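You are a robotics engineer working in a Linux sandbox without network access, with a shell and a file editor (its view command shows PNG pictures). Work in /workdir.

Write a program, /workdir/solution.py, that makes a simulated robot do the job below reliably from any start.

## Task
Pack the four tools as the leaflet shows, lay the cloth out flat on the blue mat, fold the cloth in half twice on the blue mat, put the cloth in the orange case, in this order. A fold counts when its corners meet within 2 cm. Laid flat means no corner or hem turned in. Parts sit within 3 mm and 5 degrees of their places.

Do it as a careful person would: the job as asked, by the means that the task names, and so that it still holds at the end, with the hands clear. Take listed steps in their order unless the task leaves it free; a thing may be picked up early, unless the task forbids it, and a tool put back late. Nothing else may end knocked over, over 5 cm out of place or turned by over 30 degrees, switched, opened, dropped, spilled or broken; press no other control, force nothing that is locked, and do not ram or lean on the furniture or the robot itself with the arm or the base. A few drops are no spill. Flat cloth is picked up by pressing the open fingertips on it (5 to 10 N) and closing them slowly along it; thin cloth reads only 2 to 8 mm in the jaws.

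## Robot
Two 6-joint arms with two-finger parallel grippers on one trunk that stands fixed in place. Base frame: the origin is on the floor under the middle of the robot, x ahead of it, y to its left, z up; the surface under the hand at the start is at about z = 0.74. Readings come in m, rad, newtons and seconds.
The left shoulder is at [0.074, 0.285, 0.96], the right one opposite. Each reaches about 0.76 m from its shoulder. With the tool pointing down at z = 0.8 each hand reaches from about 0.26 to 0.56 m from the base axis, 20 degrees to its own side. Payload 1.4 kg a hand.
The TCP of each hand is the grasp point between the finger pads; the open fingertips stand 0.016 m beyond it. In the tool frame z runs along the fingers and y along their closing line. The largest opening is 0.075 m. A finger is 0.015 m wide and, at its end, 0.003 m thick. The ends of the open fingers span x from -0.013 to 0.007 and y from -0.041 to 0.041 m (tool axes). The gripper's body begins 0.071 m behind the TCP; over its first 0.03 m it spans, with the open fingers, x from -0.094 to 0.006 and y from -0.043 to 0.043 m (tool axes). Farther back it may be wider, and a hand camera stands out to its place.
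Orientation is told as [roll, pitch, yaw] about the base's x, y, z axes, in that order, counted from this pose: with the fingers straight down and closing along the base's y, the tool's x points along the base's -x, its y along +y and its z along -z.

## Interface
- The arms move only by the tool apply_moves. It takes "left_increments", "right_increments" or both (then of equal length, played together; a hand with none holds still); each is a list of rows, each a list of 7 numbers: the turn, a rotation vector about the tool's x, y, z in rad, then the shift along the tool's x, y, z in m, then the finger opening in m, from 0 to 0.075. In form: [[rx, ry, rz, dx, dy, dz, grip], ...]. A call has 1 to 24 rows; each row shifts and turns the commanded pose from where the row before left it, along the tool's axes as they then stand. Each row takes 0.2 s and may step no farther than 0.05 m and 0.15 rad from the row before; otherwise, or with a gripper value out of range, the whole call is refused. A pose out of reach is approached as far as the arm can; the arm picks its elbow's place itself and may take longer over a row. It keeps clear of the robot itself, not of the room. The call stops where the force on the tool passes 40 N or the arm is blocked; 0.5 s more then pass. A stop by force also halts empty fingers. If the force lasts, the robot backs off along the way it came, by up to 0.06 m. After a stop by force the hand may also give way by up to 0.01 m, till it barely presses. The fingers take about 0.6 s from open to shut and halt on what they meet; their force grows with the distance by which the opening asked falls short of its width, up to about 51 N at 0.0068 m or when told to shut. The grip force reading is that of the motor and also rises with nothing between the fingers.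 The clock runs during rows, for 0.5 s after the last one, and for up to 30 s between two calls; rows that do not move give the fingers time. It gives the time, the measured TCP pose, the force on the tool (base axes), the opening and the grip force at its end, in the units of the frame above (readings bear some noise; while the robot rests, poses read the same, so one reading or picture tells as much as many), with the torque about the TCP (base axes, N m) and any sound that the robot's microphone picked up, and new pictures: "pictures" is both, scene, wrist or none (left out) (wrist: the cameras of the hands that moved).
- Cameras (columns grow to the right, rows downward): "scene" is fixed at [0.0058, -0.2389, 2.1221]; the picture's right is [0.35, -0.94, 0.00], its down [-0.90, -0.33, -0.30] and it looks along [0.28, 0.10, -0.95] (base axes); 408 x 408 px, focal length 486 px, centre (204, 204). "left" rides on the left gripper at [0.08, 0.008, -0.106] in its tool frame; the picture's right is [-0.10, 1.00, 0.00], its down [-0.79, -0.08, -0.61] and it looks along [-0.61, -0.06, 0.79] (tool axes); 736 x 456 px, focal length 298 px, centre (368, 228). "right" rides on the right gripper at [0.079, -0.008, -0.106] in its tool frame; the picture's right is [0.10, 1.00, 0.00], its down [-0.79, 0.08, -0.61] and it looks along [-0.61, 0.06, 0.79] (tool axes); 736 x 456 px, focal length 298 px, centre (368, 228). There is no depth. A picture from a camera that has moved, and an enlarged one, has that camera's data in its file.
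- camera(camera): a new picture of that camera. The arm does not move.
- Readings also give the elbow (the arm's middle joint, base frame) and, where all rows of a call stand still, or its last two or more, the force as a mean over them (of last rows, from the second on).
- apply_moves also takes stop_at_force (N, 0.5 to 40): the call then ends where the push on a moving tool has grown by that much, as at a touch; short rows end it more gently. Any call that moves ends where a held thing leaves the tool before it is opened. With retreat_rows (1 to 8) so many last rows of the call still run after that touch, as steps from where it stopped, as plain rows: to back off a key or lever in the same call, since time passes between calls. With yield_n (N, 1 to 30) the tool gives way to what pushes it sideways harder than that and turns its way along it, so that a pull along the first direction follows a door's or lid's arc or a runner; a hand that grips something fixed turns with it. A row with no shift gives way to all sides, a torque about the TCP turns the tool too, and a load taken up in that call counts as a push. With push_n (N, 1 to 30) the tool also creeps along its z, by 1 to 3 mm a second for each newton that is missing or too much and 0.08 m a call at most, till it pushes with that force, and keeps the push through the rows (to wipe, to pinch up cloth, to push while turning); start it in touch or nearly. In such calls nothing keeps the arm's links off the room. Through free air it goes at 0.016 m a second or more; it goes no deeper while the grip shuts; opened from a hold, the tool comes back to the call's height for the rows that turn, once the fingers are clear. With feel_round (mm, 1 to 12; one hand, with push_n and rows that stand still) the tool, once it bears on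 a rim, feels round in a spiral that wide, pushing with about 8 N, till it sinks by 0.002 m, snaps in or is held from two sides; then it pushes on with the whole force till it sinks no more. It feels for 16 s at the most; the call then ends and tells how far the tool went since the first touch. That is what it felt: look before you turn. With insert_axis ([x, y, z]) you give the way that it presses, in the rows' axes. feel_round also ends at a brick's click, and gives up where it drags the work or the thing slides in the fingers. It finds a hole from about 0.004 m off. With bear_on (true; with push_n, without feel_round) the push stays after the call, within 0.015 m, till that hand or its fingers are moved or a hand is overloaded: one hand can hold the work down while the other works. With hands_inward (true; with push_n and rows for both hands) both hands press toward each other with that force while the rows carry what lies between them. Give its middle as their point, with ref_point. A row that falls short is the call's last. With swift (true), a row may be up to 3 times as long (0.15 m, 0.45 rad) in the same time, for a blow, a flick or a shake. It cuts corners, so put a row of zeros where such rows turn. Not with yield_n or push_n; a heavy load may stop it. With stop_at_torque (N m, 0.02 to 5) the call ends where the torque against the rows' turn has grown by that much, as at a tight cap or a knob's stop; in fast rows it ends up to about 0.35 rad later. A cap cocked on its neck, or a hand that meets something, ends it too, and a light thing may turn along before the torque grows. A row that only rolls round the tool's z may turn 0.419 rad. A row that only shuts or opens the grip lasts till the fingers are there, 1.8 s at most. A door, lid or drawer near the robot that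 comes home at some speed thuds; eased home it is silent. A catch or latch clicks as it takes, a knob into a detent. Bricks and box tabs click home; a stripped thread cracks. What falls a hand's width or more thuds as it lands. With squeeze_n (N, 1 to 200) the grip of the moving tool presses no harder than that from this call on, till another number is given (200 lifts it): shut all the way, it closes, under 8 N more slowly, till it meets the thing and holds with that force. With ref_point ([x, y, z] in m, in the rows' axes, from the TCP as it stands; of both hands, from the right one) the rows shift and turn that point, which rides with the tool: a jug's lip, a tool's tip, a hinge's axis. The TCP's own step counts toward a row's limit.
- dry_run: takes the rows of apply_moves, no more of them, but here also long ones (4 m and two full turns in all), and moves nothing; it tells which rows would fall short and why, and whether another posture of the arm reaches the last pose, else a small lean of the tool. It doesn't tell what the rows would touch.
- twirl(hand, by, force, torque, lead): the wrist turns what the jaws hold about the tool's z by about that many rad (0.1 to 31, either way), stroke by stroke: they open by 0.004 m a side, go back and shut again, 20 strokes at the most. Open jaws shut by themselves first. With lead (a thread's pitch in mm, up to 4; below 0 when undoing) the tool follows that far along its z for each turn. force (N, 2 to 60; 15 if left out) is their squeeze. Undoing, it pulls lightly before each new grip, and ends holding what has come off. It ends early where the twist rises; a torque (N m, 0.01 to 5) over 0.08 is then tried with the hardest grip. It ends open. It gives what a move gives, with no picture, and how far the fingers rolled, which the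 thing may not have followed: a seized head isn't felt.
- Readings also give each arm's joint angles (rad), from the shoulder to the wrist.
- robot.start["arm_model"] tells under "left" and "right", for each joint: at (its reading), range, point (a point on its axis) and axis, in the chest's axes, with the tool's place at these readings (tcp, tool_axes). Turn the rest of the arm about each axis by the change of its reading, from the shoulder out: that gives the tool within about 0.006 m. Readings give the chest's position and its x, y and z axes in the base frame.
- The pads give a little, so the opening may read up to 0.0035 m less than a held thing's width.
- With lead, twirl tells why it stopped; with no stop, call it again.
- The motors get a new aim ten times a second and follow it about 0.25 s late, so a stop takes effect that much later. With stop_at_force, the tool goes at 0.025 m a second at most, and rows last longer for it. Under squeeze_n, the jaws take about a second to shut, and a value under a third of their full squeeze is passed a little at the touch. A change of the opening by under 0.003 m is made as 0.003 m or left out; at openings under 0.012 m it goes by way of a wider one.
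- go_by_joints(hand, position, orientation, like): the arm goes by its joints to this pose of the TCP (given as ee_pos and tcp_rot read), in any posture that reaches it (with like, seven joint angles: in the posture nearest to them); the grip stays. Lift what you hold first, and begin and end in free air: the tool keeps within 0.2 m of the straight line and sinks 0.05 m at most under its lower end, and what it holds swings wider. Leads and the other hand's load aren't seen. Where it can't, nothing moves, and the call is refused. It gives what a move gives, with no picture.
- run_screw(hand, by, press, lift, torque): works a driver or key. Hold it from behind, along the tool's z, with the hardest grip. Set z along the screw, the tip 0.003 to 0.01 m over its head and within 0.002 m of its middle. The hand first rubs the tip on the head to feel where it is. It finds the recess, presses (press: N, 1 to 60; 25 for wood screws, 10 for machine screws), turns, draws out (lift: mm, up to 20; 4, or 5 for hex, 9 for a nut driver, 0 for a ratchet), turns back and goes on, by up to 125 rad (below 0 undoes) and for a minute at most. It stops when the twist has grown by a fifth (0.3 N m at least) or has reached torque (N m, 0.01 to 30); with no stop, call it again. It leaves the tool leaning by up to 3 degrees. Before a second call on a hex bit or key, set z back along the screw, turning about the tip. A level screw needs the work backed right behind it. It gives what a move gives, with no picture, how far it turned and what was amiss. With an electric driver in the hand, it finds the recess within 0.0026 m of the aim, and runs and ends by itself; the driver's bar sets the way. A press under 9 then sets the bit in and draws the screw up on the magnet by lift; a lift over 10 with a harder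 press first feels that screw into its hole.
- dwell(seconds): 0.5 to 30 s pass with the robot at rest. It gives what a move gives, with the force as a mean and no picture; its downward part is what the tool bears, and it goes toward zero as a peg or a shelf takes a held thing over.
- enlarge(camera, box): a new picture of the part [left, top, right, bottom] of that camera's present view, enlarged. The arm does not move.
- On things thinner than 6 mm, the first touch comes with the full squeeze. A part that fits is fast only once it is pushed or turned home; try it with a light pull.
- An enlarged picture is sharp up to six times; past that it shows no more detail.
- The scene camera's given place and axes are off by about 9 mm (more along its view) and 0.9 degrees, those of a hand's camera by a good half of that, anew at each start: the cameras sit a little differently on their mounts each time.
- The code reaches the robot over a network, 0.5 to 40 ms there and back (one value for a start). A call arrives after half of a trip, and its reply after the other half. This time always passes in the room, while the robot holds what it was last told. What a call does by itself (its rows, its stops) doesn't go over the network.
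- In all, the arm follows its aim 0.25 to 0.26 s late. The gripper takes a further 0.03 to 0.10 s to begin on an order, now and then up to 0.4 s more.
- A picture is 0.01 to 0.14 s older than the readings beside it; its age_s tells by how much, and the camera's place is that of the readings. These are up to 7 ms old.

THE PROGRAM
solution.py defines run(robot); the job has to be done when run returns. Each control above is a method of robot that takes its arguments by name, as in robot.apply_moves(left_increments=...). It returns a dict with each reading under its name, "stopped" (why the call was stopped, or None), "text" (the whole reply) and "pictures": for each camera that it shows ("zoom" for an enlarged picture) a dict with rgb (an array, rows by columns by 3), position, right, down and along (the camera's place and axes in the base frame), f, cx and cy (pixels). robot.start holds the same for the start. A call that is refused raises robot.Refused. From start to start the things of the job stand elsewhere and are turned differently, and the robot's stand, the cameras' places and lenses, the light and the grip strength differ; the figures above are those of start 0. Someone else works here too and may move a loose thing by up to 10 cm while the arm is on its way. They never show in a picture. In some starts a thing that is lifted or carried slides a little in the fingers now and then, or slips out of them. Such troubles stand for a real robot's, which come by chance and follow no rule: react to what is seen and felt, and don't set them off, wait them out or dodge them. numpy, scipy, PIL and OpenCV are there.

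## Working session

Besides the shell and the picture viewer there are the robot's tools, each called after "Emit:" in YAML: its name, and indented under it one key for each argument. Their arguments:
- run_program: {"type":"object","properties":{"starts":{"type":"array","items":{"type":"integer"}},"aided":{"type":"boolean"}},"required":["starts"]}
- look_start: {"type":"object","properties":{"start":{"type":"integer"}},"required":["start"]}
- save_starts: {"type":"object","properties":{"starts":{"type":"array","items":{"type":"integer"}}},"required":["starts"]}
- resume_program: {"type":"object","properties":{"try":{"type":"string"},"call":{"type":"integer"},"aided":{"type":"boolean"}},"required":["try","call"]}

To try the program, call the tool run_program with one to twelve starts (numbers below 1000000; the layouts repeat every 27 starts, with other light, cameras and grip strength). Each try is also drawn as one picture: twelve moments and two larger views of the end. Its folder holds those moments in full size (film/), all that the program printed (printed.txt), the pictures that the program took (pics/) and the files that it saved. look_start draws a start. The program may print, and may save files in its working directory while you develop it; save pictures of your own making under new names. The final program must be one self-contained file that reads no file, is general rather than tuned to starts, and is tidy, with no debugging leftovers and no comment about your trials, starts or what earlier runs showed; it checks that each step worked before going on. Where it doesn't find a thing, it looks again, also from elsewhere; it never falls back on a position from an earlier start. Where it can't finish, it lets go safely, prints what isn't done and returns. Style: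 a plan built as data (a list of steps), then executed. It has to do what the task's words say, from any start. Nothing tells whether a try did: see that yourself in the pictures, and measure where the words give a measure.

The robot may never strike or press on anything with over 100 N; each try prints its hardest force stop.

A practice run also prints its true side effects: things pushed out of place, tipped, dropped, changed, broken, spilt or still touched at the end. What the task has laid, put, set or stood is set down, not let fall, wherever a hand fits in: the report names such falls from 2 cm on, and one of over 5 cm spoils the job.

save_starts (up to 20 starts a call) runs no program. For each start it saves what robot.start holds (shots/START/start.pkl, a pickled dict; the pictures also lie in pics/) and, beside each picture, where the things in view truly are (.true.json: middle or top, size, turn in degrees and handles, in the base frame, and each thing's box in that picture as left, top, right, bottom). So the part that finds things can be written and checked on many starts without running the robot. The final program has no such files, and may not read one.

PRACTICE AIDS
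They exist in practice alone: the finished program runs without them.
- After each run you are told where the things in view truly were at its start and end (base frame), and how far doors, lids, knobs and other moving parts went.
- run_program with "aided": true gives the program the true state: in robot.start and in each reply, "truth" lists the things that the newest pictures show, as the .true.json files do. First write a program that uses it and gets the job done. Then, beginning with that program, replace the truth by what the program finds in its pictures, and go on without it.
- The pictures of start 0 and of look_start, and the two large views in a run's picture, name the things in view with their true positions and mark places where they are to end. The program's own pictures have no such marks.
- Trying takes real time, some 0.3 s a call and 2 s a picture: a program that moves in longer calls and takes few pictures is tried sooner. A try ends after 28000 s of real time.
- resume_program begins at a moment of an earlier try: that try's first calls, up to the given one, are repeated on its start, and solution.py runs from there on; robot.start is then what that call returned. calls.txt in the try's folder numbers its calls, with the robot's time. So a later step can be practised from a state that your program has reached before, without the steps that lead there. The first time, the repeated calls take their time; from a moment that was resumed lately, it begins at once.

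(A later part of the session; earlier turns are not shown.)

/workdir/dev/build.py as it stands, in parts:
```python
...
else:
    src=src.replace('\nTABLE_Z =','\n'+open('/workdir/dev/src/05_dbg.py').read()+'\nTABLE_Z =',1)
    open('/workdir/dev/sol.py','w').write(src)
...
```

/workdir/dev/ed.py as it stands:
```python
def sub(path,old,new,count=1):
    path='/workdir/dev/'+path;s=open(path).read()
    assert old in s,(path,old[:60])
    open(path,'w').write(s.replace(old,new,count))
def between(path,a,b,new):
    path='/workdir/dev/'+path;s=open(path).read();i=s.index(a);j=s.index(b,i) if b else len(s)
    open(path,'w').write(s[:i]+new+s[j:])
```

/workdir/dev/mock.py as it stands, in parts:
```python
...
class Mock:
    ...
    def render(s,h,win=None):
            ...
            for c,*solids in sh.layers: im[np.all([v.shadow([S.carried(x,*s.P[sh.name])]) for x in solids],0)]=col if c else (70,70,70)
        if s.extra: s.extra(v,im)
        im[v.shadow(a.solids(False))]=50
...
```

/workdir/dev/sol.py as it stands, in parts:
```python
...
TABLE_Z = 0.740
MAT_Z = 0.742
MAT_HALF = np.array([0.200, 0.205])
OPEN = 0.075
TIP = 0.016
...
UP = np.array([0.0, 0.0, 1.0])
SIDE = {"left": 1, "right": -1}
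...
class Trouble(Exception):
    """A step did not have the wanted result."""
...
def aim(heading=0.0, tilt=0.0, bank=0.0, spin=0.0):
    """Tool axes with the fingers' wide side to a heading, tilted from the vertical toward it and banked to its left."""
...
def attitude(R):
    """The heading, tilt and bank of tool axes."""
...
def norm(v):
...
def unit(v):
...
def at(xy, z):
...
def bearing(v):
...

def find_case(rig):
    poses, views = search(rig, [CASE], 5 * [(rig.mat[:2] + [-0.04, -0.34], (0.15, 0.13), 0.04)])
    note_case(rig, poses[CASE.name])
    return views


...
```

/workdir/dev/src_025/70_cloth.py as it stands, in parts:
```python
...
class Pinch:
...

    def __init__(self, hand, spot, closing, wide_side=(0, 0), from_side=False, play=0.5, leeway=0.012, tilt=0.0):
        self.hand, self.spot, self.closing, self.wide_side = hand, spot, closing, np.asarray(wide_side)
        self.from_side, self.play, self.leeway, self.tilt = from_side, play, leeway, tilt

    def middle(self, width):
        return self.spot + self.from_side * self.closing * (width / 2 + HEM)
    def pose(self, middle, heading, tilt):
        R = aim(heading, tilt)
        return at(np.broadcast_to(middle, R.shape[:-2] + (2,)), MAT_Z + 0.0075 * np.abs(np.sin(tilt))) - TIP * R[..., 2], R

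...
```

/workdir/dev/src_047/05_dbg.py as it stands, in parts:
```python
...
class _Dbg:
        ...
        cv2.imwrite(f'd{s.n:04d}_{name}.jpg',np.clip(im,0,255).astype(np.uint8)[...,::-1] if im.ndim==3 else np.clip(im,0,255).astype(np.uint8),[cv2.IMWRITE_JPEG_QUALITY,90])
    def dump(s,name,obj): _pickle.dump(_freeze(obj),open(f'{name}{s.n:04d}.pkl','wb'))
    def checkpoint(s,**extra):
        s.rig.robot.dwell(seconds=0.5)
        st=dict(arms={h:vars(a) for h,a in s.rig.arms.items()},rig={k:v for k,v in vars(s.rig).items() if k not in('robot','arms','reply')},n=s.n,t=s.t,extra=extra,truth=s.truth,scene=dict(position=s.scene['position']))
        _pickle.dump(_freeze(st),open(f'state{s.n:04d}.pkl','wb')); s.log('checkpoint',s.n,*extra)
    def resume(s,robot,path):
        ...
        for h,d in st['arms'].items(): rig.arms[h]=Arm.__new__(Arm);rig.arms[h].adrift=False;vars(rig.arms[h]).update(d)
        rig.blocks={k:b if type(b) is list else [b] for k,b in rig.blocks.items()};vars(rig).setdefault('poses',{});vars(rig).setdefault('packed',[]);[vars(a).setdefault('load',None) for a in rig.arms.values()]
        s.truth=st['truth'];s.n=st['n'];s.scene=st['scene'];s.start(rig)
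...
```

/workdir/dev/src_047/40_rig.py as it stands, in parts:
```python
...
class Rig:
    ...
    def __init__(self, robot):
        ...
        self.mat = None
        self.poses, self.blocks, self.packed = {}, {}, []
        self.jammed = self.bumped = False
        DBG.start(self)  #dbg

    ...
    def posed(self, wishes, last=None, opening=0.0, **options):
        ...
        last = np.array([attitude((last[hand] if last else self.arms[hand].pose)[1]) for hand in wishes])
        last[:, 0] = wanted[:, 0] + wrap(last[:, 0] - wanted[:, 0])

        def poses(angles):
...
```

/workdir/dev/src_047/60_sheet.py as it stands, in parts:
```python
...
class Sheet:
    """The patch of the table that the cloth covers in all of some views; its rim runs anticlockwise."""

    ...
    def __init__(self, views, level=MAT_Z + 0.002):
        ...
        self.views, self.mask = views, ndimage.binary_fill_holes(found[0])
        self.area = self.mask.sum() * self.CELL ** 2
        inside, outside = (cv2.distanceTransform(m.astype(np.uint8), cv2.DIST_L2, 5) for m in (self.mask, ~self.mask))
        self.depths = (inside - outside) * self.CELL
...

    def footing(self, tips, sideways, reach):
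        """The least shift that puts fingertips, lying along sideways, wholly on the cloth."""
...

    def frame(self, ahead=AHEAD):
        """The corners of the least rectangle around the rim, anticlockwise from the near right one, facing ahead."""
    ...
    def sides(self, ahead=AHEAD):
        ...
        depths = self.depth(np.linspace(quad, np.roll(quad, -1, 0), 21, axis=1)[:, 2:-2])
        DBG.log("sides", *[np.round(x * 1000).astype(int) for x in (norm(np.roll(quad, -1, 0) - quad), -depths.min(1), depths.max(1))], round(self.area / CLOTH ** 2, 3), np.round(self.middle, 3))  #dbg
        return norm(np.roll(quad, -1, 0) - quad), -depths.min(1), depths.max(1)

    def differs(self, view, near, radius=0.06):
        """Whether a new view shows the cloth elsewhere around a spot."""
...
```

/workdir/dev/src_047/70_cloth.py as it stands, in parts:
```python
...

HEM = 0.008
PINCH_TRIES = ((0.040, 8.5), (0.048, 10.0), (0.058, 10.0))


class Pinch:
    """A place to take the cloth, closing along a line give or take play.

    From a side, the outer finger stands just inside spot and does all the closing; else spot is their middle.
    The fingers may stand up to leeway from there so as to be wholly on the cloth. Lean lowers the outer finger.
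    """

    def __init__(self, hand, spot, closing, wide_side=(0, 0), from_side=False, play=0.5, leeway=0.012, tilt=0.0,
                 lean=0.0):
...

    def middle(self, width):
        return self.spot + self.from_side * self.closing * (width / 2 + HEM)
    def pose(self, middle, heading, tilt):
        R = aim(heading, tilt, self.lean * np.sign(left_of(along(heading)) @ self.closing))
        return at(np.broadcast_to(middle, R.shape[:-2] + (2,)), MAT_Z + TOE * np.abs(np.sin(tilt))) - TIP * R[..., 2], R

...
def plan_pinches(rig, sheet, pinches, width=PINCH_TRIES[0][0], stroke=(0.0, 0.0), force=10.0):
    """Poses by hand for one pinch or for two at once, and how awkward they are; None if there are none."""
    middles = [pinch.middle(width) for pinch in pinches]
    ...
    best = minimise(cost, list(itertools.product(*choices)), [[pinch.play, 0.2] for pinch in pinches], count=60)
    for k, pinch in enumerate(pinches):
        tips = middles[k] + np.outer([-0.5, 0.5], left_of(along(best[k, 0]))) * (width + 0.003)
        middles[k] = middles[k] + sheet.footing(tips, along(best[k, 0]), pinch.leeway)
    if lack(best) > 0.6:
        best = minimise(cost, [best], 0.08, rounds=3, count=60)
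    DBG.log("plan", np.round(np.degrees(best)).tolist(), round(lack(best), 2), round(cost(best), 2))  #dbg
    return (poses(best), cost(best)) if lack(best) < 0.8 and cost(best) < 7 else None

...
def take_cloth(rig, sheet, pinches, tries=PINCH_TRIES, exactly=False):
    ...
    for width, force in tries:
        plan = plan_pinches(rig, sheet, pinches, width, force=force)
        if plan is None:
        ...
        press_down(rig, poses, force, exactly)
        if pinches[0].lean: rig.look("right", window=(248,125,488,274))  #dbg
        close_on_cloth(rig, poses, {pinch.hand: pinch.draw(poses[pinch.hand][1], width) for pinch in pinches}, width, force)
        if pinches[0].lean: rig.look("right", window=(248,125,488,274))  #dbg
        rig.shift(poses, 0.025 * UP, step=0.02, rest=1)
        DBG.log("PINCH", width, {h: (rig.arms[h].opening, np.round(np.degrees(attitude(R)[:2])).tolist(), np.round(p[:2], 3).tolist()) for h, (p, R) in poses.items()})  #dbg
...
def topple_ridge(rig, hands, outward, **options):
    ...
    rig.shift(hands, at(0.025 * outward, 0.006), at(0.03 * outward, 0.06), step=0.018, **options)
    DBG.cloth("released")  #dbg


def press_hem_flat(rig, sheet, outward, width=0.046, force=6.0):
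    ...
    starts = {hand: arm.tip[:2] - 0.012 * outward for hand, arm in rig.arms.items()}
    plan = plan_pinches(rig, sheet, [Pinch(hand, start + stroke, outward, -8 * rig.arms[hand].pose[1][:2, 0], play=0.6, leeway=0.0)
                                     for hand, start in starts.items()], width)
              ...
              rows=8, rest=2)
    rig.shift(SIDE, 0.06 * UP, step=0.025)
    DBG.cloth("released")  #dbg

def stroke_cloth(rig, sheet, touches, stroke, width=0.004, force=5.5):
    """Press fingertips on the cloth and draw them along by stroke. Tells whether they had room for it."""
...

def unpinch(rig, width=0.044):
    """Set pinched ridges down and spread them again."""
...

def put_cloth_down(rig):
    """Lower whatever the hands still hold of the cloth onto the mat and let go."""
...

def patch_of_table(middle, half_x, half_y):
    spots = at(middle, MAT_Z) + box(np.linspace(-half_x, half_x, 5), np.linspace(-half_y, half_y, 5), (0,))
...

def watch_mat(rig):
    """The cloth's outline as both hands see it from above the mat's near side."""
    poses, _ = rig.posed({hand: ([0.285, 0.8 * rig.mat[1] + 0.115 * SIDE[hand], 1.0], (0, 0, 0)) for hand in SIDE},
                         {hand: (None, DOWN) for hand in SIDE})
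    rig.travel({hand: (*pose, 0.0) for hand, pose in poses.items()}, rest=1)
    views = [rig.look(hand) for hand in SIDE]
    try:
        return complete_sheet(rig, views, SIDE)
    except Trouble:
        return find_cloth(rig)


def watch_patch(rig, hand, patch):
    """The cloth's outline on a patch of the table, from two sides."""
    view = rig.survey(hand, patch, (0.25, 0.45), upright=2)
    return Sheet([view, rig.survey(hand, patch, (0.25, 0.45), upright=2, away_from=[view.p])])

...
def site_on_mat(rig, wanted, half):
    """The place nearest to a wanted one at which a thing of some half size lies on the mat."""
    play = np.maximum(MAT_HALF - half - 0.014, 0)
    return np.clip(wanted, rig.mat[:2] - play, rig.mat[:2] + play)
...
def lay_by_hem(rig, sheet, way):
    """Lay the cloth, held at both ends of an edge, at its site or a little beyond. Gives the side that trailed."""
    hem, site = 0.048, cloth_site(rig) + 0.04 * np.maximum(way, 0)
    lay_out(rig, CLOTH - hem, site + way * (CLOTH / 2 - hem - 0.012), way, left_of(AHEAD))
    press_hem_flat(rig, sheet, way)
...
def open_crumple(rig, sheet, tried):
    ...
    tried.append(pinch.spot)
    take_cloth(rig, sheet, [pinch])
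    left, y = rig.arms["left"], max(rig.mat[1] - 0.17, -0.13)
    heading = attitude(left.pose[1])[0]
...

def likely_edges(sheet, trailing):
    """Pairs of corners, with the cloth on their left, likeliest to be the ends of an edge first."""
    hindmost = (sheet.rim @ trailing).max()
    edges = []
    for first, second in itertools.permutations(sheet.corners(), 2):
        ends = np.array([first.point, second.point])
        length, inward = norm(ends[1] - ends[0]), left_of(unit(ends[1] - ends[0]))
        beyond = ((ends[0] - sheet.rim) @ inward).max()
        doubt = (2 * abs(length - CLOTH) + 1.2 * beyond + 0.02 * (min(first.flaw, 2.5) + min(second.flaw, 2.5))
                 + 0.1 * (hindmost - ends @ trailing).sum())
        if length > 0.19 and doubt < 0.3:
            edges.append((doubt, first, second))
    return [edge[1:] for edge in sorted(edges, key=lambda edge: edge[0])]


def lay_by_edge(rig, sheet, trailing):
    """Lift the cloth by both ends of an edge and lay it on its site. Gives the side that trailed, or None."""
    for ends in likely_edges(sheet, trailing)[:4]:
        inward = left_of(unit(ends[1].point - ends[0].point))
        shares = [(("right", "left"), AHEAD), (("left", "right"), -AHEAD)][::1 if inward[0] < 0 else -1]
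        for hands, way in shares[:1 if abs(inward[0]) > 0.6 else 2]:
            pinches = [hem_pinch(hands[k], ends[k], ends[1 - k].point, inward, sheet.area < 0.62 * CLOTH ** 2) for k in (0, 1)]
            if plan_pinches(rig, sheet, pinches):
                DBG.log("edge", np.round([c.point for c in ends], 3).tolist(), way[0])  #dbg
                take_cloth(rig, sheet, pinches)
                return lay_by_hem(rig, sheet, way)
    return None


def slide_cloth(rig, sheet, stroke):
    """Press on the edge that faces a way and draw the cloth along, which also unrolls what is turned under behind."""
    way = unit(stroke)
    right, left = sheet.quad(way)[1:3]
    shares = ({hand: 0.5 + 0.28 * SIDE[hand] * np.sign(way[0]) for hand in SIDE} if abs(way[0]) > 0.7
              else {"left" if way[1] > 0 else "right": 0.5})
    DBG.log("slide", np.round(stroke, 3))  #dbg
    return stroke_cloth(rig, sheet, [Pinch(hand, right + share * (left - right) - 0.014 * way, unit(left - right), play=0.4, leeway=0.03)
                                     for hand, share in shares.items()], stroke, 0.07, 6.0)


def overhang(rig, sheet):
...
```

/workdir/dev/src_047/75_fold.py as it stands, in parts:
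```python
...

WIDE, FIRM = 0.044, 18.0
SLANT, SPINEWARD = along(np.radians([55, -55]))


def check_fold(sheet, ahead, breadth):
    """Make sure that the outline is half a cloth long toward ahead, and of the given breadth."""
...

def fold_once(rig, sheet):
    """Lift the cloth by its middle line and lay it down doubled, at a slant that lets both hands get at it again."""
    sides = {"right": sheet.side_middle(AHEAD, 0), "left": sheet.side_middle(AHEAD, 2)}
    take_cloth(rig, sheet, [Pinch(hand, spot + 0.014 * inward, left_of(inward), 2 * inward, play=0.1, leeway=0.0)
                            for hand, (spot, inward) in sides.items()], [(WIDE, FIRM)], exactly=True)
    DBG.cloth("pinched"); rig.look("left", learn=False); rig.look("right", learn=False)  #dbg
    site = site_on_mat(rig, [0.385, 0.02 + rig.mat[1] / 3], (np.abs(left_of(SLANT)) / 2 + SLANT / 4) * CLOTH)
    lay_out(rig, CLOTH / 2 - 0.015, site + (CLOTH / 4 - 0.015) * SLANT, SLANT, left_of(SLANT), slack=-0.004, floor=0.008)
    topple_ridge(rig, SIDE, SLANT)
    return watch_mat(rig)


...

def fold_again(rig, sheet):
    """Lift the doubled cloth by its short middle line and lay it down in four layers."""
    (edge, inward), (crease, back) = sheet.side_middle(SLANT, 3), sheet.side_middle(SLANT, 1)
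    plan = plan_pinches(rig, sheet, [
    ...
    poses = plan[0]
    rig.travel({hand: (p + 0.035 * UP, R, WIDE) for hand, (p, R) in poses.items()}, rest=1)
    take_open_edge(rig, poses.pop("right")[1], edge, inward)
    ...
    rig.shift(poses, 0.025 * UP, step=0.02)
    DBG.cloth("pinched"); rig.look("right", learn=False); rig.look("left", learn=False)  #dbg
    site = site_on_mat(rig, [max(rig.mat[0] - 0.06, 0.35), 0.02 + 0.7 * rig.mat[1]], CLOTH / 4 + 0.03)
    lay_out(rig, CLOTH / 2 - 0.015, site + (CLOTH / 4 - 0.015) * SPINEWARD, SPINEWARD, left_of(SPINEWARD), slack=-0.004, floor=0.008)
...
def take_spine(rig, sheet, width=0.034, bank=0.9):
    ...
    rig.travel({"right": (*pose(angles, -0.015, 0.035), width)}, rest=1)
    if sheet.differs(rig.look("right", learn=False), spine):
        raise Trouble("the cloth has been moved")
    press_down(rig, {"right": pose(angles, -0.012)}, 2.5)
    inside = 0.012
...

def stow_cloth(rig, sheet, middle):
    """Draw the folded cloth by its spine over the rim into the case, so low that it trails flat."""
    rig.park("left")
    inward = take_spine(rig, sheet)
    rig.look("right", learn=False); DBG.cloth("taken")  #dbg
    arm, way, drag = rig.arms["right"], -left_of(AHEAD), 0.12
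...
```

View /workdir/dev/m1.png

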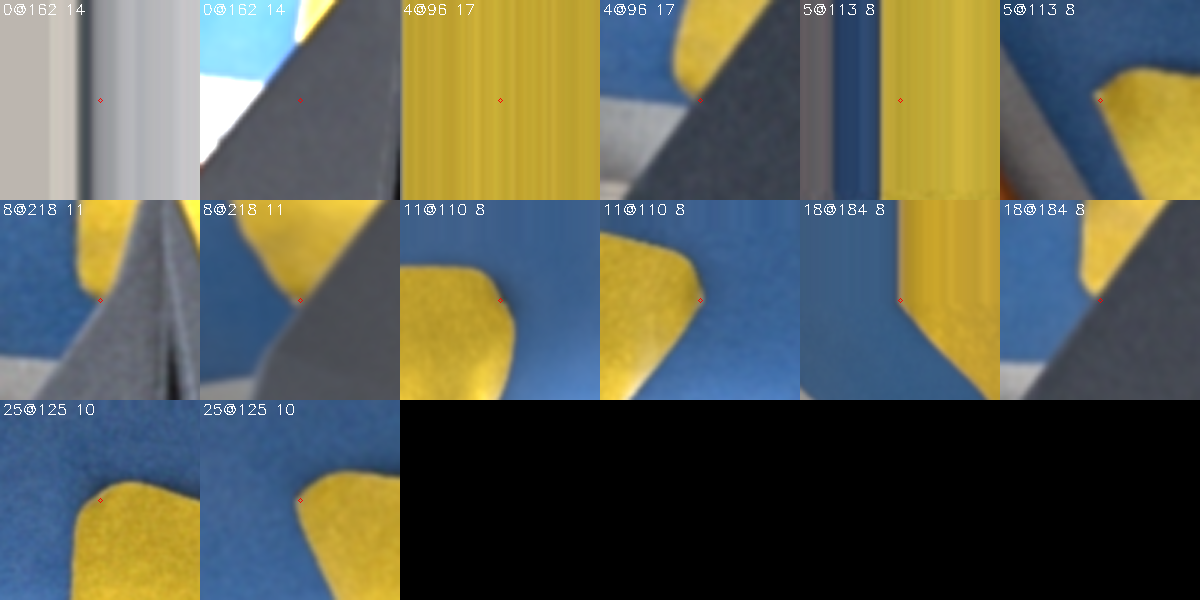

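```bash
cd /workdir/dev && python - <<'E'
from ed import *
S='src/60_sheet.py';C='src/70_cloth.py';F='src/75_fold.py';R='src/40_rig.py'
between(S,'    def footing(self, tips','    def frame(self','''    def footing(self, pose, width, reach):
        """The least shift that puts a hand's open fingertips wholly on the cloth, or as much so as may be."""
        ends = carried(box((-0.007, 0.007), (-width / 2 - 0.0015, width / 2 + 0.0015), (TIP,)), *pose)[:, :2]
        shifts = box(*[np.arange(-reach, reach + 1e-6, 0.002)] * 2, (0,))[:, :2]
        depth = self.depth(ends + shifts[:, None]).min(1)
        return shifts[(norm(shifts) + 6 * np.maximum(0.006 - depth, 0)).argmin()]

''')
between(S,'    def differs(self',None,'''    def trimmed(self, views, least):
        """The outline that more views leave, which must keep a least share of its area."""
        sheet = Sheet(self.views + views)
        DBG.log("trimmed", round(sheet.area / self.area, 3))  #dbg
        if sheet.area < least * self.area:
            raise Trouble("the cloth has been moved")
        return sheet


''')
sub(S,'''        self.area = self.mask.sum() * self.CELL ** 2
''','''        self.area = self.mask.sum() * (self.CELL / CLOTH) ** 2
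''')
sub(S,'round(self.area / CLOTH ** 2, 3)','round(self.area, 3)')
sub(S,'''covers in all of some views; its rim runs anticlockwise."""''','''covers in all of some views.

    Its area is told as a share of the whole cloth's, and its rim runs anticlockwise.
    """''')
sub(R,'''        last[:, 0] = wanted[:, 0] + wrap(last[:, 0] - wanted[:, 0])
''','''        outward = bearing(tips - [shoulder(hand) for hand in wishes])
        last[:, 0] = outward + wrap(last[:, 0] - outward)
        wanted[:, 0] = np.clip(last[:, 0] + wrap(wanted[:, 0] - last[:, 0]), outward - 1.95, outward + 1.95)
''')
sub(R,'''        self.poses, self.blocks, self.packed = {}, {}, []
''','''        self.poses, self.blocks, self.packed, self.sheet = {}, {}, [], None
''')
sub(C,'''HEM = 0.008
PINCH_TRIES = ((0.040, 8.5), (0.048, 10.0), (0.058, 10.0))
''','''HEM = 0.008
WIDE, FIRM = 0.044, 18.0
PINCH_TRIES = ((0.040, 16.0), (WIDE, FIRM), (0.052, FIRM))
# Places (x, y to the hand's side, z) and headings from which the hands watch a mat whose middle is at x = 0.41.
WATCHES = ((0.285, 0.115, 1.0, 0.0), (0.50, 0.14, 0.92, -1.5))
''')
sub(C,'''    for k, pinch in enumerate(pinches):
        tips = middles[k] + np.outer([-0.5, 0.5], left_of(along(best[k, 0]))) * (width + 0.003)
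        middles[k] = middles[k] + sheet.footing(tips, along(best[k, 0]), pinch.leeway)
''','''    middles = [middle + sheet.footing(pose, width, pinch.leeway)
               for middle, pinch, pose in zip(middles, pinches, poses(best).values())]
''')
sub(C,"return (poses(best), cost(best)) if lack","return poses(best) if lack")
sub(C,'"""Poses by hand for one pinch or for two at once, and how awkward they are; None if there are none."""','"""Poses by hand for one pinch or for two at once; None if there is no room for them."""')
between(C,'''        plan = plan_pinches(rig, sheet, pinches, width, force=force)''','''        rig.shift(poses, 0.025 * UP''','''        poses = plan_pinches(rig, sheet, pinches, width, force=force)
        if poses is None:
            break
        rig.travel({hand: (p + 0.035 * UP, R, width) for hand, (p, R) in poses.items()}, rest=1)
        sheet = sheet.trimmed([rig.look(hand, learn=False) for hand in poses], 0.94 if exactly else 0.5)
        for pinch in pinches:
            p, R = poses[pinch.hand]
            poses[pinch.hand] = p + at(sheet.footing((p, R), width, pinch.leeway), 0.0), R
        press_down(rig, poses, force, exactly)
        close_on_cloth(rig, poses, {pinch.hand: pinch.draw(poses[pinch.hand][1], width) for pinch in pinches}, width, force)
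''')
sub(C,'''    The fingers may stand up to leeway from there so as to be wholly on the cloth. Lean lowers the outer finger.''','''    The fingers may stand up to leeway from there so as to be wholly on the cloth.''')
between(C,'''    def __init__(self, hand, spot, closing''','    def middle(self','''    def __init__(self, hand, spot, closing, wide_side=(0, 0), from_side=False, play=0.5, leeway=0.012, tilt=0.0):
        self.hand, self.spot, self.closing, self.wide_side = hand, spot, closing, np.asarray(wide_side)
        self.from_side, self.play, self.leeway, self.tilt = from_side, play, leeway, tilt

''')
sub(C,"        R = aim(heading, tilt, self.lean * np.sign(left_of(along(heading)) @ self.closing))\n","        R = aim(heading, tilt)\n")
between(C,'''    plan = plan_pinches(rig, sheet, [Pinch(hand, start + stroke''','''    rig.shift(SIDE, 0.06 * UP''','''    poses = plan_pinches(rig, sheet, [Pinch(hand, start + stroke, outward, -8 * rig.arms[hand].pose[1][:2, 0], play=0.6, leeway=0.0)
                                      for hand, start in starts.items()], width)
    if poses is None:
        return topple_ridge(rig, SIDE, outward)
    rig.trace([{hand: (*rig.arms[hand].pressing(p - at(stroke, 0.0), R, force), 0.0) for hand, (p, R) in poses.items()}],
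              step=0.012, rest=1)
    rig.trace([{hand: (*rig.arms[hand].pressing(p, R, force, 2.0 * outward), width) for hand, (p, R) in poses.items()}],
              rows=8, rest=2)
''')
between(C,'def stroke_cloth(','def unpinch(','')
between(C,'def put_cloth_down(','def patch_of_table(','''def lift_hands(rig, hands):
    for hand in hands:
        if rig.arms[hand].tip[2] < MAT_Z + 0.05:
            rig.shift([hand], (MAT_Z + 0.085 - rig.arms[hand].tip[2]) * UP)


def put_cloth_down(rig):
    """Lower whatever the hands still hold of the cloth onto the mat, and let go."""
    rig.recover()
    holding = {hand: arm for hand, arm in rig.arms.items() if arm.holding}
    lift_hands(rig, [hand for hand in SIDE if hand not in holding])
    if any(arm.tip[2] > MAT_Z + 0.05 for arm in holding.values()):
        for hand in SIDE.keys() - holding:
            rig.park(hand)
        middle = np.mean([arm.tip[:2] for arm in holding.values()], 0)
        shift = site_on_mat(rig, np.maximum(middle, [0.36, -1.0]), 0.1) - middle
        rig.carry([{hand: (arm.tip + share * at(shift, MAT_Z + 0.02 - arm.tip[2]), (attitude(arm.pose[1])[0], 0, 0))
                    for hand, arm in holding.items()} for share in (0.25, 0.5, 0.75, 1.0)])
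    unpinch(rig)


''')
between(C,'def watch_mat(','def watch_patch(','''def watch_mat(rig):
    """The cloth's outline as both hands see it from above the mat's near side and from above its far corners."""
    views = []
    for x, aside, z, heading in sorted(WATCHES, key=lambda watch: abs(watch[0] - rig.arms["left"].tip[0])):
        x += (rig.mat[0] - 0.41) * 3 * (x - 0.285)
        wishes = {hand: ([x, 0.8 * rig.mat[1] + side * aside, z], (side * heading, 0, 0)) for hand, side in SIDE.items()}
        poses, _ = rig.posed(wishes, {hand: (None, aim(*angles)) for hand, (_, angles) in wishes.items()}, OPEN, gap=0.03)
        rig.travel({hand: (*pose, None) for hand, pose in poses.items()}, rest=1)
        views += [rig.look(hand) for hand in SIDE]
    try:
        return complete_sheet(rig, views, SIDE)
    except Trouble:
        return find_cloth(rig)


''')
sub(C,"MAT_HALF - half - 0.014","MAT_HALF - half - 0.022")
sub(C,'''    hem, site = 0.048, cloth_site(rig) + 0.04 * np.maximum(way, 0)
''','''    hem, site = 0.048, cloth_site(rig) + (0.04 if way[0] > 0 else 0.025) * way
''')
sub(C,'''"""Lay the cloth, held at both ends of an edge, at its site or a little beyond. Gives the side that trailed."""''','''"""Lay the cloth, held at both ends of an edge, a little beyond its site. Gives the side that trailed."""''')
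sub(C,"    take_cloth(rig, sheet, [pinch])\n","    take_cloth(rig, sheet, [pinch], ((0.040, 10.0),) + PINCH_TRIES[1:])\n")
between(C,'def likely_edges(',None,'''def likely_edges(sheet, trailing):
    """Pairs of corners, with the cloth on their left, likeliest to be the ends of an edge first; not the one just held."""
    hindmost = (sheet.rim @ trailing).max()
    edges = []
    for first, second in itertools.permutations(sheet.corners(), 2):
        ends = np.array([first.point, second.point])
        length, inward = norm(ends[1] - ends[0]), left_of(unit(ends[1] - ends[0]))
        beyond = ((ends[0] - sheet.rim) @ inward).max()
        doubt = (2 * abs(length - CLOTH) + 1.2 * beyond + 0.02 * (min(first.flaw, 2.5) + min(second.flaw, 2.5))
                 + 0.1 * (hindmost - ends @ trailing).sum() + 0.015 * abs(inward[1]) * (sheet.area > 0.8))
        if length > 0.19 and doubt < 0.3 and inward @ trailing < 0.7:
            edges.append((doubt, first, second))
    return [edge[1:] for edge in sorted(edges, key=lambda edge: edge[0])]


def lay_by_edge(rig, sheet, trailing, doubled):
    """Lift the cloth by both ends of an edge and lay it on its site. Gives the side that trailed, or None."""
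    for ends in likely_edges(sheet, trailing)[:4]:
        inward = left_of(unit(ends[1].point - ends[0].point))
        shares = [(("right", "left"), AHEAD), (("left", "right"), -AHEAD)][::1 if inward[0] < 0 else -1]
        for hands, way in shares[:1 if abs(inward[0]) > 0.6 else 2]:
            pinches = [hem_pinch(hands[k], ends[k], ends[1 - k].point, inward, doubled) for k in (0, 1)]
            if plan_pinches(rig, sheet, pinches, force=FIRM):
                DBG.log("edge", np.round([c.point for c in ends], 3).tolist(), doubled, way[0])  #dbg
                take_cloth(rig, sheet, pinches)
                return lay_by_hem(rig, sheet, way)
    return None


def slide_cloth(rig, sheet, stroke, width=0.07, force=4.5):
    """Press on the edge that faces a way and draw the cloth along, which unrolls what is turned under behind.

    Tells whether the hands had room for it.
    """
    way = unit(stroke)
    right, left = sheet.quad(way)[1:3]
    shares = ({hand: 0.5 + 0.28 * side * np.sign(way[0]) for hand, side in SIDE.items()} if abs(way[0]) > 0.7
              else {"left" if way[1] > 0 else "right": 0.5})
    poses = plan_pinches(rig, sheet, [Pinch(hand, right + share * (left - right) - 0.016 * way, unit(left - right), play=0.4, leeway=0.03)
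                                      for hand, share in shares.items()], width, stroke + 0.02 * way, force)
    DBG.log("slide", np.round(stroke, 3), poses is not None)  #dbg
    if poses is None:
        return False
    rig.travel({hand: (p + 0.035 * UP, R, width) for hand, (p, R) in poses.items()})
    press_down(rig, poses, force)
    rig.trace([{hand: (*rig.arms[hand].pressing(p + at(stroke, 0.0), R, force, 0.9 * force * way), None)
                for hand, (p, R) in poses.items()}], step=0.012, rest=1)
    DBG.log("stroke", round(norm(stroke), 3), [round((rig.arms[h].pose[0] - p)[:2] @ way, 3) for h, (p, R) in poses.items()])  #dbg
    rig.shift(poses, 0.04 * UP, step=0.025)
    DBG.cloth("stroked")  #dbg
    return True


def room_on_mat(rig, sheet, way):
    """How far the cloth can slide along one of the base's axes before it leaves the mat or comes under the trunk."""
    border = place((0, 0, -rig.mat[2]), sheet.rim - rig.mat[:2]) @ way
    room = np.abs(way) @ MAT_HALF - 0.003 - border.max()
    return min(room, sheet.rim[:, 0].min() - 0.195) if way[0] < 0 else room


def unevenness(sheet):
    """How far the outline is from a whole square; up to one, the cloth lies flat."""
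    lengths, dents, bulges = sheet.sides()
    return max((1 - sheet.area) / 0.035, (CLOTH - lengths.min()) / 0.014, dents.max() / 0.009, bulges.max() / 0.013)


def lies_square(sheet):
    """Whether the cloth lies open and along the mat's sides, but for a hem or a corner."""
    lengths, frame = sheet.sides()[0], sheet.frame()
    return (sheet.area > 0.8 and lengths.min() > CLOTH - 0.075 and lengths.max() < CLOTH + 0.03
            and abs(bearing(frame[1] - frame[0])) < 0.3)


def centring_stroke(rig, sheet):
    """The slide that brings a flat cloth onto its site, or None if it lies well there."""
    offset = cloth_site(rig) - sheet.middle
    for way in (AHEAD, -AHEAD, left_of(AHEAD), -left_of(AHEAD)):
        if room_on_mat(rig, sheet, -way) < 0 or offset @ way > 0.045:
            return np.clip(offset @ way + 0.005, 0.025, 0.06) * way
    return None


def smoothing_stroke(rig, sheet, trailing):
    """The slide that unrolls most: away from the hem that was held, or from a side's hem if the cloth is too narrow."""
    square, (_, dents, bulges) = sheet.square(), sheet.sides()
    short, narrow = CLOTH - norm(np.roll(square, -1, 0) - square).reshape(2, 2).mean(0)
    way = trailing
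    if narrow > max(short, 0.012):
        way = left_of(AHEAD) * (1 if dents[0] + bulges[0] > dents[2] + bulges[2] else -1)
    way = way if room_on_mat(rig, sheet, way) > 0.018 else -way
    DBG.log("smooth", round(short, 3), round(narrow, 3), way)  #dbg
    return min(room_on_mat(rig, sheet, way) + 0.004, 0.055) * way


class Spreading:
    """What has been done to the cloth since it was last a crumple."""

    def __init__(self, rig):
        self.rig, self.tips, self.areas = rig, [], []
        self.trailing, self.just_laid, self.slides = -AHEAD, False, 0

    def slide(self, sheet, stroke):
        self.just_laid, self.slides = False, self.slides + 1
        if stroke[0]:
            self.trailing = unit(stroke)
        return slide_cloth(self.rig, sheet, stroke)

    def lay(self, sheet):
        """Lay the cloth by an edge; where that has led nowhere, start afresh from a tip."""
        areas, hint = self.areas + [sheet.area], self.trailing * self.just_laid
        self.areas, self.just_laid, self.slides, trailing = areas, False, 0, None
        stuck = len(areas) > 3 and sheet.area < min(0.6, max(areas[:-3]) + 0.05)
        if (np.abs(sheet.middle - self.rig.mat[:2]) < MAT_HALF).all() and not stuck:
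            trailing = lay_by_edge(self.rig, sheet, hint, len(areas) > 1 and sheet.area < min(0.62, areas[-2] + 0.04))
        if trailing is None:
            self.areas, trailing = [], open_crumple(self.rig, sheet, self.tips)
        self.trailing, self.just_laid = trailing, True


def spread_cloth(rig):
    """Lay the cloth out and smooth it, again and again if need be, till its outline is a whole square on the mat."""
    spreading, look = Spreading(rig), find_cloth if rig.sheet is None else watch_mat
    for turn in range(30):
        try:
            rig.sheet = sheet = look(rig)
            look, stroke = watch_mat, None
            DBG.checkpoint(sheet_views=[v.n for v in sheet.views], spreading={k: v for k, v in vars(spreading).items() if k != "rig"})  #dbg
            if lies_square(sheet) and unevenness(sheet) < 1 + max(turn - 12, 0) / 25:
                stroke = centring_stroke(rig, sheet)
                if stroke is None:
                    DBG.log("FLAT"); DBG.cloth("flat")  #dbg
                    return
            elif lies_square(sheet) and spreading.slides < 4:
                stroke = smoothing_stroke(rig, sheet, spreading.trailing)
            if stroke is None or spreading.slides > 6 or not spreading.slide(sheet, stroke):
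                spreading.lay(sheet)
        except Trouble as trouble:
            DBG.log("TROUBLE", trouble, where(trouble))  #dbg
            put_cloth_down(rig)
    raise Trouble("the cloth does not lie flat")


''')
sub(F,"WIDE, FIRM = 0.044, 18.0\n","")
sub(F,"def fold_once(rig, sheet):","def fold_once(rig):")
sub(F,'''    sides = {"right": sheet.side_middle(AHEAD, 0), "left": sheet.side_middle(AHEAD, 2)}
    take_cloth(rig, sheet, [Pinch''','''    sides = {"right": rig.sheet.side_middle(AHEAD, 0), "left": rig.sheet.side_middle(AHEAD, 2)}
    take_cloth(rig, rig.sheet, [Pinch''')
sub(F,'''                            for hand, (spot, inward) in sides''','''                                for hand, (spot, inward) in sides''')
sub(F,'''    DBG.cloth("pinched"); rig.look("left", learn=False); rig.look("right", learn=False)  #dbg
''','''    DBG.cloth("pinched")  #dbg
''')
sub(F,'''    topple_ridge(rig, SIDE, SLANT)
    return watch_mat(rig)
''','''    topple_ridge(rig, SIDE, SLANT)
    check_fold(rig, SLANT, CLOTH)
''')
between(F,'def check_fold(','def fold_once(','''def check_fold(rig, ahead, breadth):
    """Make sure that the cloth's outline is half a cloth long toward ahead, and of the given breadth."""
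    rig.sheet = watch_mat(rig)
    DBG.cloth("once" if breadth > 0.2 else "twice"); DBG.checkpoint(sheet_views=[v.n for v in rig.sheet.views])  #dbg
    lengths, dents, _ = rig.sheet.sides(ahead)
    errors = lengths - [CLOTH / 2, breadth, CLOTH / 2, breadth]
    if errors.min() < -0.04 or errors.max() > 0.025 or dents.max() > 0.02:
        raise Trouble("the fold is not neat")


''')
sub(F,"def fold_again(rig, sheet):","def fold_again(rig):")
between(F,'''    (edge, inward), (crease, back) = sheet''','''    rig.travel({hand: (p + 0.035 * UP, R, WIDE)''','''    (edge, inward), (crease, back) = rig.sheet.side_middle(SLANT, 3), rig.sheet.side_middle(SLANT, 1)
    poses = plan_pinches(rig, rig.sheet, [
        Pinch("right", edge + 0.014 * inward, left_of(inward), 2 * inward, play=0.1, leeway=0.0, tilt=0.4),
        Pinch("left", crease + 0.012 * back, left_of(back), 0.5 * back, play=0.1, leeway=0.0)], WIDE, 0.02 * inward, FIRM)
    if poses is None:
        raise Trouble("the hands have no room at the doubled cloth")
''')
sub(F,'''    DBG.cloth("released")  #dbg
    return watch_mat(rig)
''','''    check_fold(rig, SPINEWARD, CLOTH / 2)
''')
s=open(F).read()
import re
s=''.join(l for l in s.splitlines(True) if not ('window=(248' in l and l.rstrip().endswith('#dbg')))
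s=s.replace('    rig.look("right", learn=False); rig.look("left", learn=False)  #dbg\n','')
open(F,'w').write(s)
sub(F,'''    if sheet.differs(rig.look("right", learn=False), spine):
        raise Trouble("the cloth has been moved")
''','''    sheet.trimmed([rig.look("right", learn=False)], 0.85)
''')
sub(F,'''def stow_cloth(rig, sheet, middle):''','''def stow_cloth(rig):''')
sub(F,'''    inward = take_spine(rig, sheet)
''','''    find_case(rig)
    middle, inward = rig.poses[CASE.name][0][:2], take_spine(rig, rig.sheet)
''')
open(F,'a').write('''

def check_case(rig):
    """Make sure that the cloth lies folded on the case's floor and that the tools are still in their pockets."""
    p, R = pose = rig.poses[CASE.name]
    walls = [carried(box((x - half_x, x + half_x), (y - half_y, y + half_y), (0, top - TABLE_Z)), *pose)
             for (x, y), (half_x, half_y), top in CASE_WALLS]
    spots, views = patch_of_table(p[:2] + [0.02, 0.0], 0.11, 0.09), []
    for _ in range(3):
        views.append(rig.survey("right", spots, (0.22, 0.35), upright=2, away_from=[view.p for view in views]))
    sheet = Sheet([view.behind(walls) for view in views], FLOOR_Z + 0.004)
    DBG.log("incase", np.round(np.abs((at(sheet.rim, 0.0) - p) @ R)[:, :2].max(0), 3)); sheet.sides(-left_of(AHEAD))  #dbg
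    if np.abs((at(sheet.rim, 0.0) - p) @ R)[:, :2].max() > 0.11 or not 0.21 < sheet.area < 0.32:
        raise Trouble("the cloth does not lie folded in the case")


''')
open('src/80_plan.py','w').write('''# ------------------------------------------------------------------ the plan

# Each step: what it does, how, and how many steps to go back if it fails.
PLAN = [("get to know the mat and the arms", calibrate, 0),
        ("find the leaflet", find_leaflet, 0),
        ("find the case", find_case, 0),
        ("find the tools", find_tools, 0),
        *[("pack the " + tool.name, functools.partial(pack_tool, tool=tool), 0) for tool in TOOLS],
        ("lay the cloth out flat", spread_cloth, 0),
        ("fold the cloth once", fold_once, 1),
        ("fold the cloth again", fold_again, 2),
        ("put the cloth in the case", stow_cloth, 3),
        ("check the case", check_case, 4)]
SETBACKS = 8


def let_go(rig):
    """Set down whatever the hands hold; if they cannot get to the mat, open them where they are."""
    try:
        if rig.arms["right"].load is None:
            put_cloth_down(rig)
    except (Trouble, rig.robot.Refused) as trouble:
        DBG.log("TROUBLE", trouble, where(trouble))  #dbg
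        for hand, arm in rig.arms.items():
            rig.set_grip(hand, max(arm.grip, WIDE), rest=1)


def run(robot):
    rig, index, setbacks = Rig(robot), 0, 0
    rig, index = DBG.begin(rig, robot)  #dbg
    while index < len(PLAN) and setbacks <= SETBACKS:
        name, action, back = PLAN[index]
        try:
            action(rig)
            index += 1
        except (Trouble, robot.Refused) as trouble:
            DBG.log("TROUBLE", trouble, where(trouble)); DBG.cloth("failed")  #dbg
            print("Could not %s: %s." % (name, trouble))
            let_go(rig)
            index, setbacks = index - back, setbacks + 1
    print("Not done: %s." % "; ".join(step[0] for step in PLAN[index:]) if index < len(PLAN) else "All done.")
''')
sub('src/05_dbg.py',"    def dump(s,","    def begin(s,rig,robot): return rig,0\n    def dump(s,")
sub('src/05_dbg.py',"not in('robot','arms','reply')","not in('robot','arms','reply','sheet')")
sub('src/05_dbg.py',"vars(rig).setdefault('poses',{})","rig.sheet=None;rig.bumped=False;vars(rig).setdefault('poses',{})")
E
cat > e24.py <<'E'
def truth_things(rig):
    T=DBG.truth;fence(rig);rig.blocks.pop('unseen');d=rig.mat[:2]-T['blue mat']['top'][:2]
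    if 'case leaflet' in T:
        l=T['case leaflet'];rig.blocks[LEAFLET.name]=[Block((*(l['centre'][:2]+d),np.radians(l['yaw']+90)),LEAFLET_HALF,LEAFLET_TOP,radius=0.006,lean=LEAFLET_LEAN)]
    rig.packed=[t.name for t in TOOLS];note_case(rig,standing(rig.mat[:2]+[-0.072,-0.335],0))
    for t in TOOLS:
        if t.name in T: rig.blocks['loose '+t.name]=t.blocks(standing(T[t.name]['centre'][:2]+d,np.radians(T[t.name]['yaw']+90*(t.name!='dusting brush'))))
def _begin(rig,robot):
    if cached(rig,robot): fence(rig);rig.park('left')
    else: calibrate(rig);DBG.dump('calib',dict(arms={h:vars(a) for h,a in rig.arms.items()},rig=dict(mat=rig.mat),truth=DBG.truth,scene=dict(position=DBG.scene['position'])))
    truth_things(rig)
    return rig,8
DBG.begin=_begin
_w0=watch_mat
def watch_mat(rig):
    if DBG.t>LIMIT and _sys._getframe(1).f_code.co_name=='spread_cloth': raise RuntimeError('time')
    return _w0(rig)
import sys as _sys
def _stow(rig):
    c=at(rig.sheet.square(SPINEWARD)[0],MAT_Z)+box((-0.03,0.03),(-0.03,0.03),(0,))
    try:
        v=rig.survey('right',c,(0.15,0.2),upright=2,lowest=0.79)
        rig.survey('right',c,(0.14,0.2),upright=-0.5,lowest=0.78,away_from=[v.p])
    except Trouble as e: DBG.log('no peek',e)
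    stow_cloth(rig)
PLAN[11]=(PLAN[11][0],_stow,3)
LIMIT=440
E
python build.py x0.py e24.py && python mock.py 6 && cut -c1-150 /tmp/mock/dbg.txt | grep -v "register\|travel\|viewp\|touch\|pressed\|shut\|plan" | tail -n +2 | head -70
```

```text
Could not check the case: the cloth is not in view.
EXC RuntimeError('time') [87, 2474, 2244, 2542]
6 sim 452 cpu 47
[34 42s 2r] checkpoint 34 sheet_views spreading
[34 42s 2r] sides [121 125 109  81] [-1 -2 -2 -2] [3 3 3 2] 0.118 [0.377 0.421]
[34 42s 2r] sides [121 125 109  81] [-1 -2 -2 -2] [3 3 3 2] 0.118 [0.377 0.421]
[37 44s 2r] trimmed 0.981
[40 48s 3r] PINCH 0.04 {'left': (0.002, [79.0, 0.0], [0.382, 0.454])}
[43 59s 3r] cloth drawn [[450, 260, 744], [420, -10, 744], [350, -50, 744], [310, 20, 744]] 0.22 0.807
[50 71s 4r] trimmed 0.992
[53 76s 4r] PINCH 0.04 {'right': (0.002, [-78.0, 0.0], [0.389, -0.005])}
[55 80s 5r] stretch 0.321 0.282
[55 80s 5r] cloth hung [[450, 260, 744], [420, -10, 744], [350, -50, 744], [310, 20, 744]] 0.22 0.807
[56 84s 6r] cloth laid [[450, 260, 744], [420, -10, 744], [350, -50, 744], [310, 20, 744]] 0.22 0.807
[58 87s 6r] cloth released [[300, 189, 744], [281, -107, 744], [491, 41, 744], [491, 42, 744]] 0.22 0.807
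[62 92s 7r] apex 0.293 [0.488 0.04 ] 0.7
[64 95s 7r] trimmed 1.118
[67 101s 7r] PINCH 0.04 {'right': (0.002, [142.0, 0.0], [0.449, 0.035])}
[69 106s 8r] stretch 0.283 0.282
[70 107s 8r] stretch 0.337 0.288
[70 107s 8r] cloth hung [[300, 189, 744], [281, -107, 744], [491, 41, 744], [491, 42, 744]] 0.22 0.807
[71 111s 9r] cloth laid [[300, 189, 744], [281, -107, 744], [491, 41, 744], [491, 42, 744]] 0.22 0.807
[74 116s 9r] cloth released [[289, -129, 744], [579, -129, 744], [579, 179, 744], [289, 179, 744]] 0.22 0.807
[83 127s 11r] checkpoint 83 sheet_views spreading
[83 127s 11r] sides [284 303 285 304] [-1 -2 -2 -3] [3 5 4 3] 0.936 [0.433 0.025]
[83 127s 11r] sides [284 303 285 304] [-1 -2 -2 -3] [3 5 4 3] 0.936 [0.433 0.025]
[83 127s 11r] sides [284 303 285 304] [-1 -2 -2 -3] [3 5 4 3] 0.936 [0.433 0.025]
[83 127s 11r] sides [284 303 285 304] [-1 -2 -2 -3] [3 5 4 3] 0.936 [0.433 0.025]
[83 127s 11r] smooth 0.02 0.002 [-1. -0.]
[83 127s 11r] slide [-0.055 -0.   ] True
[86 134s 11r] stroke 0.055 [0.075, 0.074]
[87 134s 11r] cloth stroked [[280, -129, 744], [588, -129, 744], [588, 179, 744], [280, 179, 744]] 0.22 0.807
[94 140s 13r] checkpoint 94 sheet_views spreading
[94 140s 13r] sides [304 301 303 303] [-3 -1 -2 -2] [3 4 3 4] 0.993 [0.433 0.024]
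[94 140s 13r] sides [304 301 303 303] [-3 -1 -2 -2] [3 4 3 4] 0.993 [0.433 0.024]
[94 140s 13r] FLAT
[94 140s 13r] cloth flat [[280, -129, 744], [588, -129, 744], [588, 179, 744], [280, 179, 744]] 0.22 0.807
[97 141s 14r] trimmed 0.996
[101 147s 14r] PINCH 0.044 {'right': (0.002, [90.0, 0.0], [0.433, -0.116]), 'left': (0.002, [-90.0, 0.0], [0.432, 0.164])}
[101 147s 14r] cloth pinched [[280, -129, 744], [588, -129, 744], [588, 179, 744], [280, 179, 744]] 0.22 0.807
[102 150s 15r] cloth hung [[280, -129, 744], [588, -129, 744], [588, 179, 744], [280, 179, 744]] 0.22 0.807
[103 153s 16r] cloth laid [[280, -129, 744], [588, -129, 744], [588, 179, 744], [280, 179, 744]] 0.22 0.807
[105 156s 16r] cloth released [[494, -115, 744], [582, 11, 744], [330, 187, 744], [242, 61, 744]] 0.22 0.807
[113 167s 17r] cloth once [[494, -115, 744], [582, 11, 744], [330, 187, 744], [242, 61, 744]] 0.22 0.807
[114 168s 17r] checkpoint 114 sheet_views
[114 168s 17r] sides [149 303 149 302] [-2 -1 -2 -2] [4 3 3 4] 0.495 [0.411 0.036]
[118 176s 19r] pushed [-1. -2.  0.] 0.022
[119 177s 19r] cloth bared [[494, -115, 744], [582, 11, 744], [330, 187, 744], [242, 61, 744]] 0.22 0.807
[127 185s 19r] beneath 0.0 0.002
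[127 185s 19r] cloth edge [[494, -115, 744], [582, 11, 744], [330, 187, 744], [242, 61, 744]] 0.22 0.807
[132 190s 19r] cloth pinched [[494, -115, 744], [582, 11, 744], [330, 187, 744], [242, 61, 744]] 0.22 0.807
[135 194s 20r] cloth hung [[494, -115, 744], [582, 11, 744], [330, 187, 744], [242, 61, 744]] 0.22 0.807
[136 197s 21r] cloth laid [[494, -115, 744], [582, 11, 744], [330, 187, 744], [242, 61, 744]] 0.22 0.807
[144 206s 23r] cloth twice [[241, 50, 744], [329, -76, 744], [456, 12, 744], [367, 138, 744]] 0.22 0.807
[145 207s 23r] checkpoint 145 sheet_views
[145 207s 23r] sides [149 148 149 151] [ 0 -1 -2 -2] [3 3 3 3] 0.247 [0.348 0.031]
[155 223s 25r] find service case (array([1., 1.]), 1.0, 'off [-0.2  1.3  0. ] -0.0')
[155 223s 25r] scoop [0. 0. 0.] 0.0
[157 226s 25r] trimmed 0.999
[159 229s 25r] slid -0.0109
[162 231s 25r] cloth taken [[241, 50, 744], [329, -76, 744], [456, 12, 744], [367, 138, 744]] 0.22 0.807
[166 242s 27r] cloth stowed [[263, -400, 744], [413, -400, 744], [413, -250, 744], [263, -250, 744]] 0.22 0.807
[172 251s 28r] TROUBLE the cloth is not in view ['check_case:2435', '__init__:1677']
[172 251s 28r] cloth failed [[263, -400, 744], [413, -400, 744], [413, -250, 744], [263, -250, 744]] 0.22 0.807
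[187 270s 30r] TROUBLE the cloth is nowhere to be seen ['watch_mat:2543', 'watch_mat:2027', 'find_cloth:2047']
[202 289s 31r] TROUBLE the cloth is nowhere to be seen ['watch_mat:2543', 'watch_mat:2027', 'find_cloth:2047']
[217 309s 33r] TROUBLE the cloth is nowhere to be seen ['watch_mat:2543', 'watch_mat:2027', 'find_cloth:2047']
[232 330s 35r] TROUBLE the cloth is nowhere to be seen ['watch_mat:2543', 'watch_mat:2027', 'find_cloth:2047']
[247 350s 37r] TROUBLE the cloth is nowhere to be seen ['watch_mat:2543', 'watch_mat:2027', 'find_cloth:2047']
[262 371s 39r] TROUBLE the cloth is nowhere to be seen ['watch_mat:2543', 'watch_mat:2027', 'find_cloth:2047']
[277 390s 41r] TROUBLE the cloth is nowhere to be seen ['watch_mat:2543', 'watch_mat:2027', 'find_cloth:2047']
[292 411s 43r] TROUBLE the cloth is nowhere to be seen ['watch_mat:2543', 'watch_mat:2027', 'find_cloth:2047']
[307 431s 45r] TROUBLE the cloth is nowhere to be seen ['watch_mat:2543', 'watch_mat:2027', 'find_cloth:2047']
```

```bash
cd /workdir/dev && python - <<'E'
from ed import *
sub('e24.py',"    if cached(rig,robot):","    if type(robot).__name__!='Mock' and cached(rig,robot):")
sub('e24.py',"LIMIT=440","""def _check(rig):
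    try: check_case(rig)
    except Trouble as e: print('check:',e);DBG.log('TROUBLE',e)
    DBG.cloth('end')
PLAN[12]=(PLAN[12][0],_check,4)
LIMIT=440""")
sub('mock.py',"""        if s.extra: s.extra(v,im)""","""        if 'cloth' in s.T and np.mean(s.T['cloth']['own_corners'],0)[1]<s.P['service case'][0][1]+0.1: im[v.shadow([np.array(s.T['cloth']['own_corners'])])]=(200,180,40)
        if s.extra: s.extra(v,im)""")
E
python build.py x0.py e24.py && for n in 19 11 18 3 8; do python mock.py $n; grep -h "TROUB\|tight\|incase\|no peek\|scoop\|MOCK" /tmp/mock/dbg.txt | cut -c1-200 | head -8; grep -h " plan " /tmp/mock/dbg.txt | awk '{printf "%s/%s ", $(NF-1), $NF}'; echo; done
```

```text
All done.
19 sim 363 cpu 47
[248 336s 43r] scoop [0. 0. 0.] 0.0
[265 363s 46r] incase [0.076 0.075]
0.0/0.0 0.0/0.0 0.0/0.0 0.0/0.0 0.0/0.76 0.0/0.47 0.0/0.4 0.0/0.4 0.02/0.38 0.05/0.39 0.05/0.39 0.04/0.38 0.0/0.01 0.0/0.01 0.0/0.0 0.0/0.19 0.0/0.0 0.0/0.14 
All done.
11 sim 255 cpu 28
[153 225s 26r] scoop [0. 0. 0.] 0.0
[170 255s 28r] incase [0.075 0.074]
0.0/0.0 0.0/0.0 0.0/0.01 0.51/3.28 0.13/3.11 0.0/0.39 0.0/0.01 0.3/0.94 
All done.
18 sim 246 cpu 25
[154 214s 23r] scoop [-5.  3. -1.] 0.06
[172 246s 25r] incase [0.074 0.074]
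0.0/0.05 0.0/0.05 0.02/0.05 0.34/1.44 1.22/11.96 0.02/0.09 0.0/-0.0 0.01/0.15 
All done.
3 sim 371 cpu 52
[250 343s 50r] scoop [0. 0. 0.] 0.0
[267 371s 52r] incase [0.074 0.075]
0.0/0.3 0.0/0.3 0.03/0.15 0.56/3.57 0.0/1.38 0.05/0.61 0.05/0.48 0.02/0.49 0.03/0.49 0.05/0.5 0.03/0.49 0.03/0.49 0.01/0.03 0.0/0.02 0.0/0.01 0.0/0.25 0.0/0.01 0.55/3.03 
All done.
8 sim 364 cpu 41
[251 336s 38r] scoop [0. 0. 0.] 0.0
[268 364s 40r] incase [0.075 0.076]
0.0/0.31 0.0/0.31 0.0/0.0 0.0/0.0 0.0/0.69 0.0/0.31 0.0/0.25 0.0/0.25 0.0/0.25 0.0/0.25 0.0/0.25 0.0/0.25 0.0/0.0 0.0/0.0 0.0/0.0 0.0/0.16 0.0/0.0 0.0/0.15 
```

```bash
cd /workdir/dev && python - <<'E'
from ed import *
sub('src/70_cloth.py',"    hem, site = 0.048, cloth_site(rig) + (0.04 if way[0] > 0 else 0.025) * way\n","    hem, site = 0.048, cloth_site(rig)\n    site[0] = np.clip(site[0] + 0.04 * way[0], 0.36, 0.44)\n")
E
python build.py x0.py e24.py && python mock.py 18
```

```text
All done.
18 sim 249 cpu 24
```

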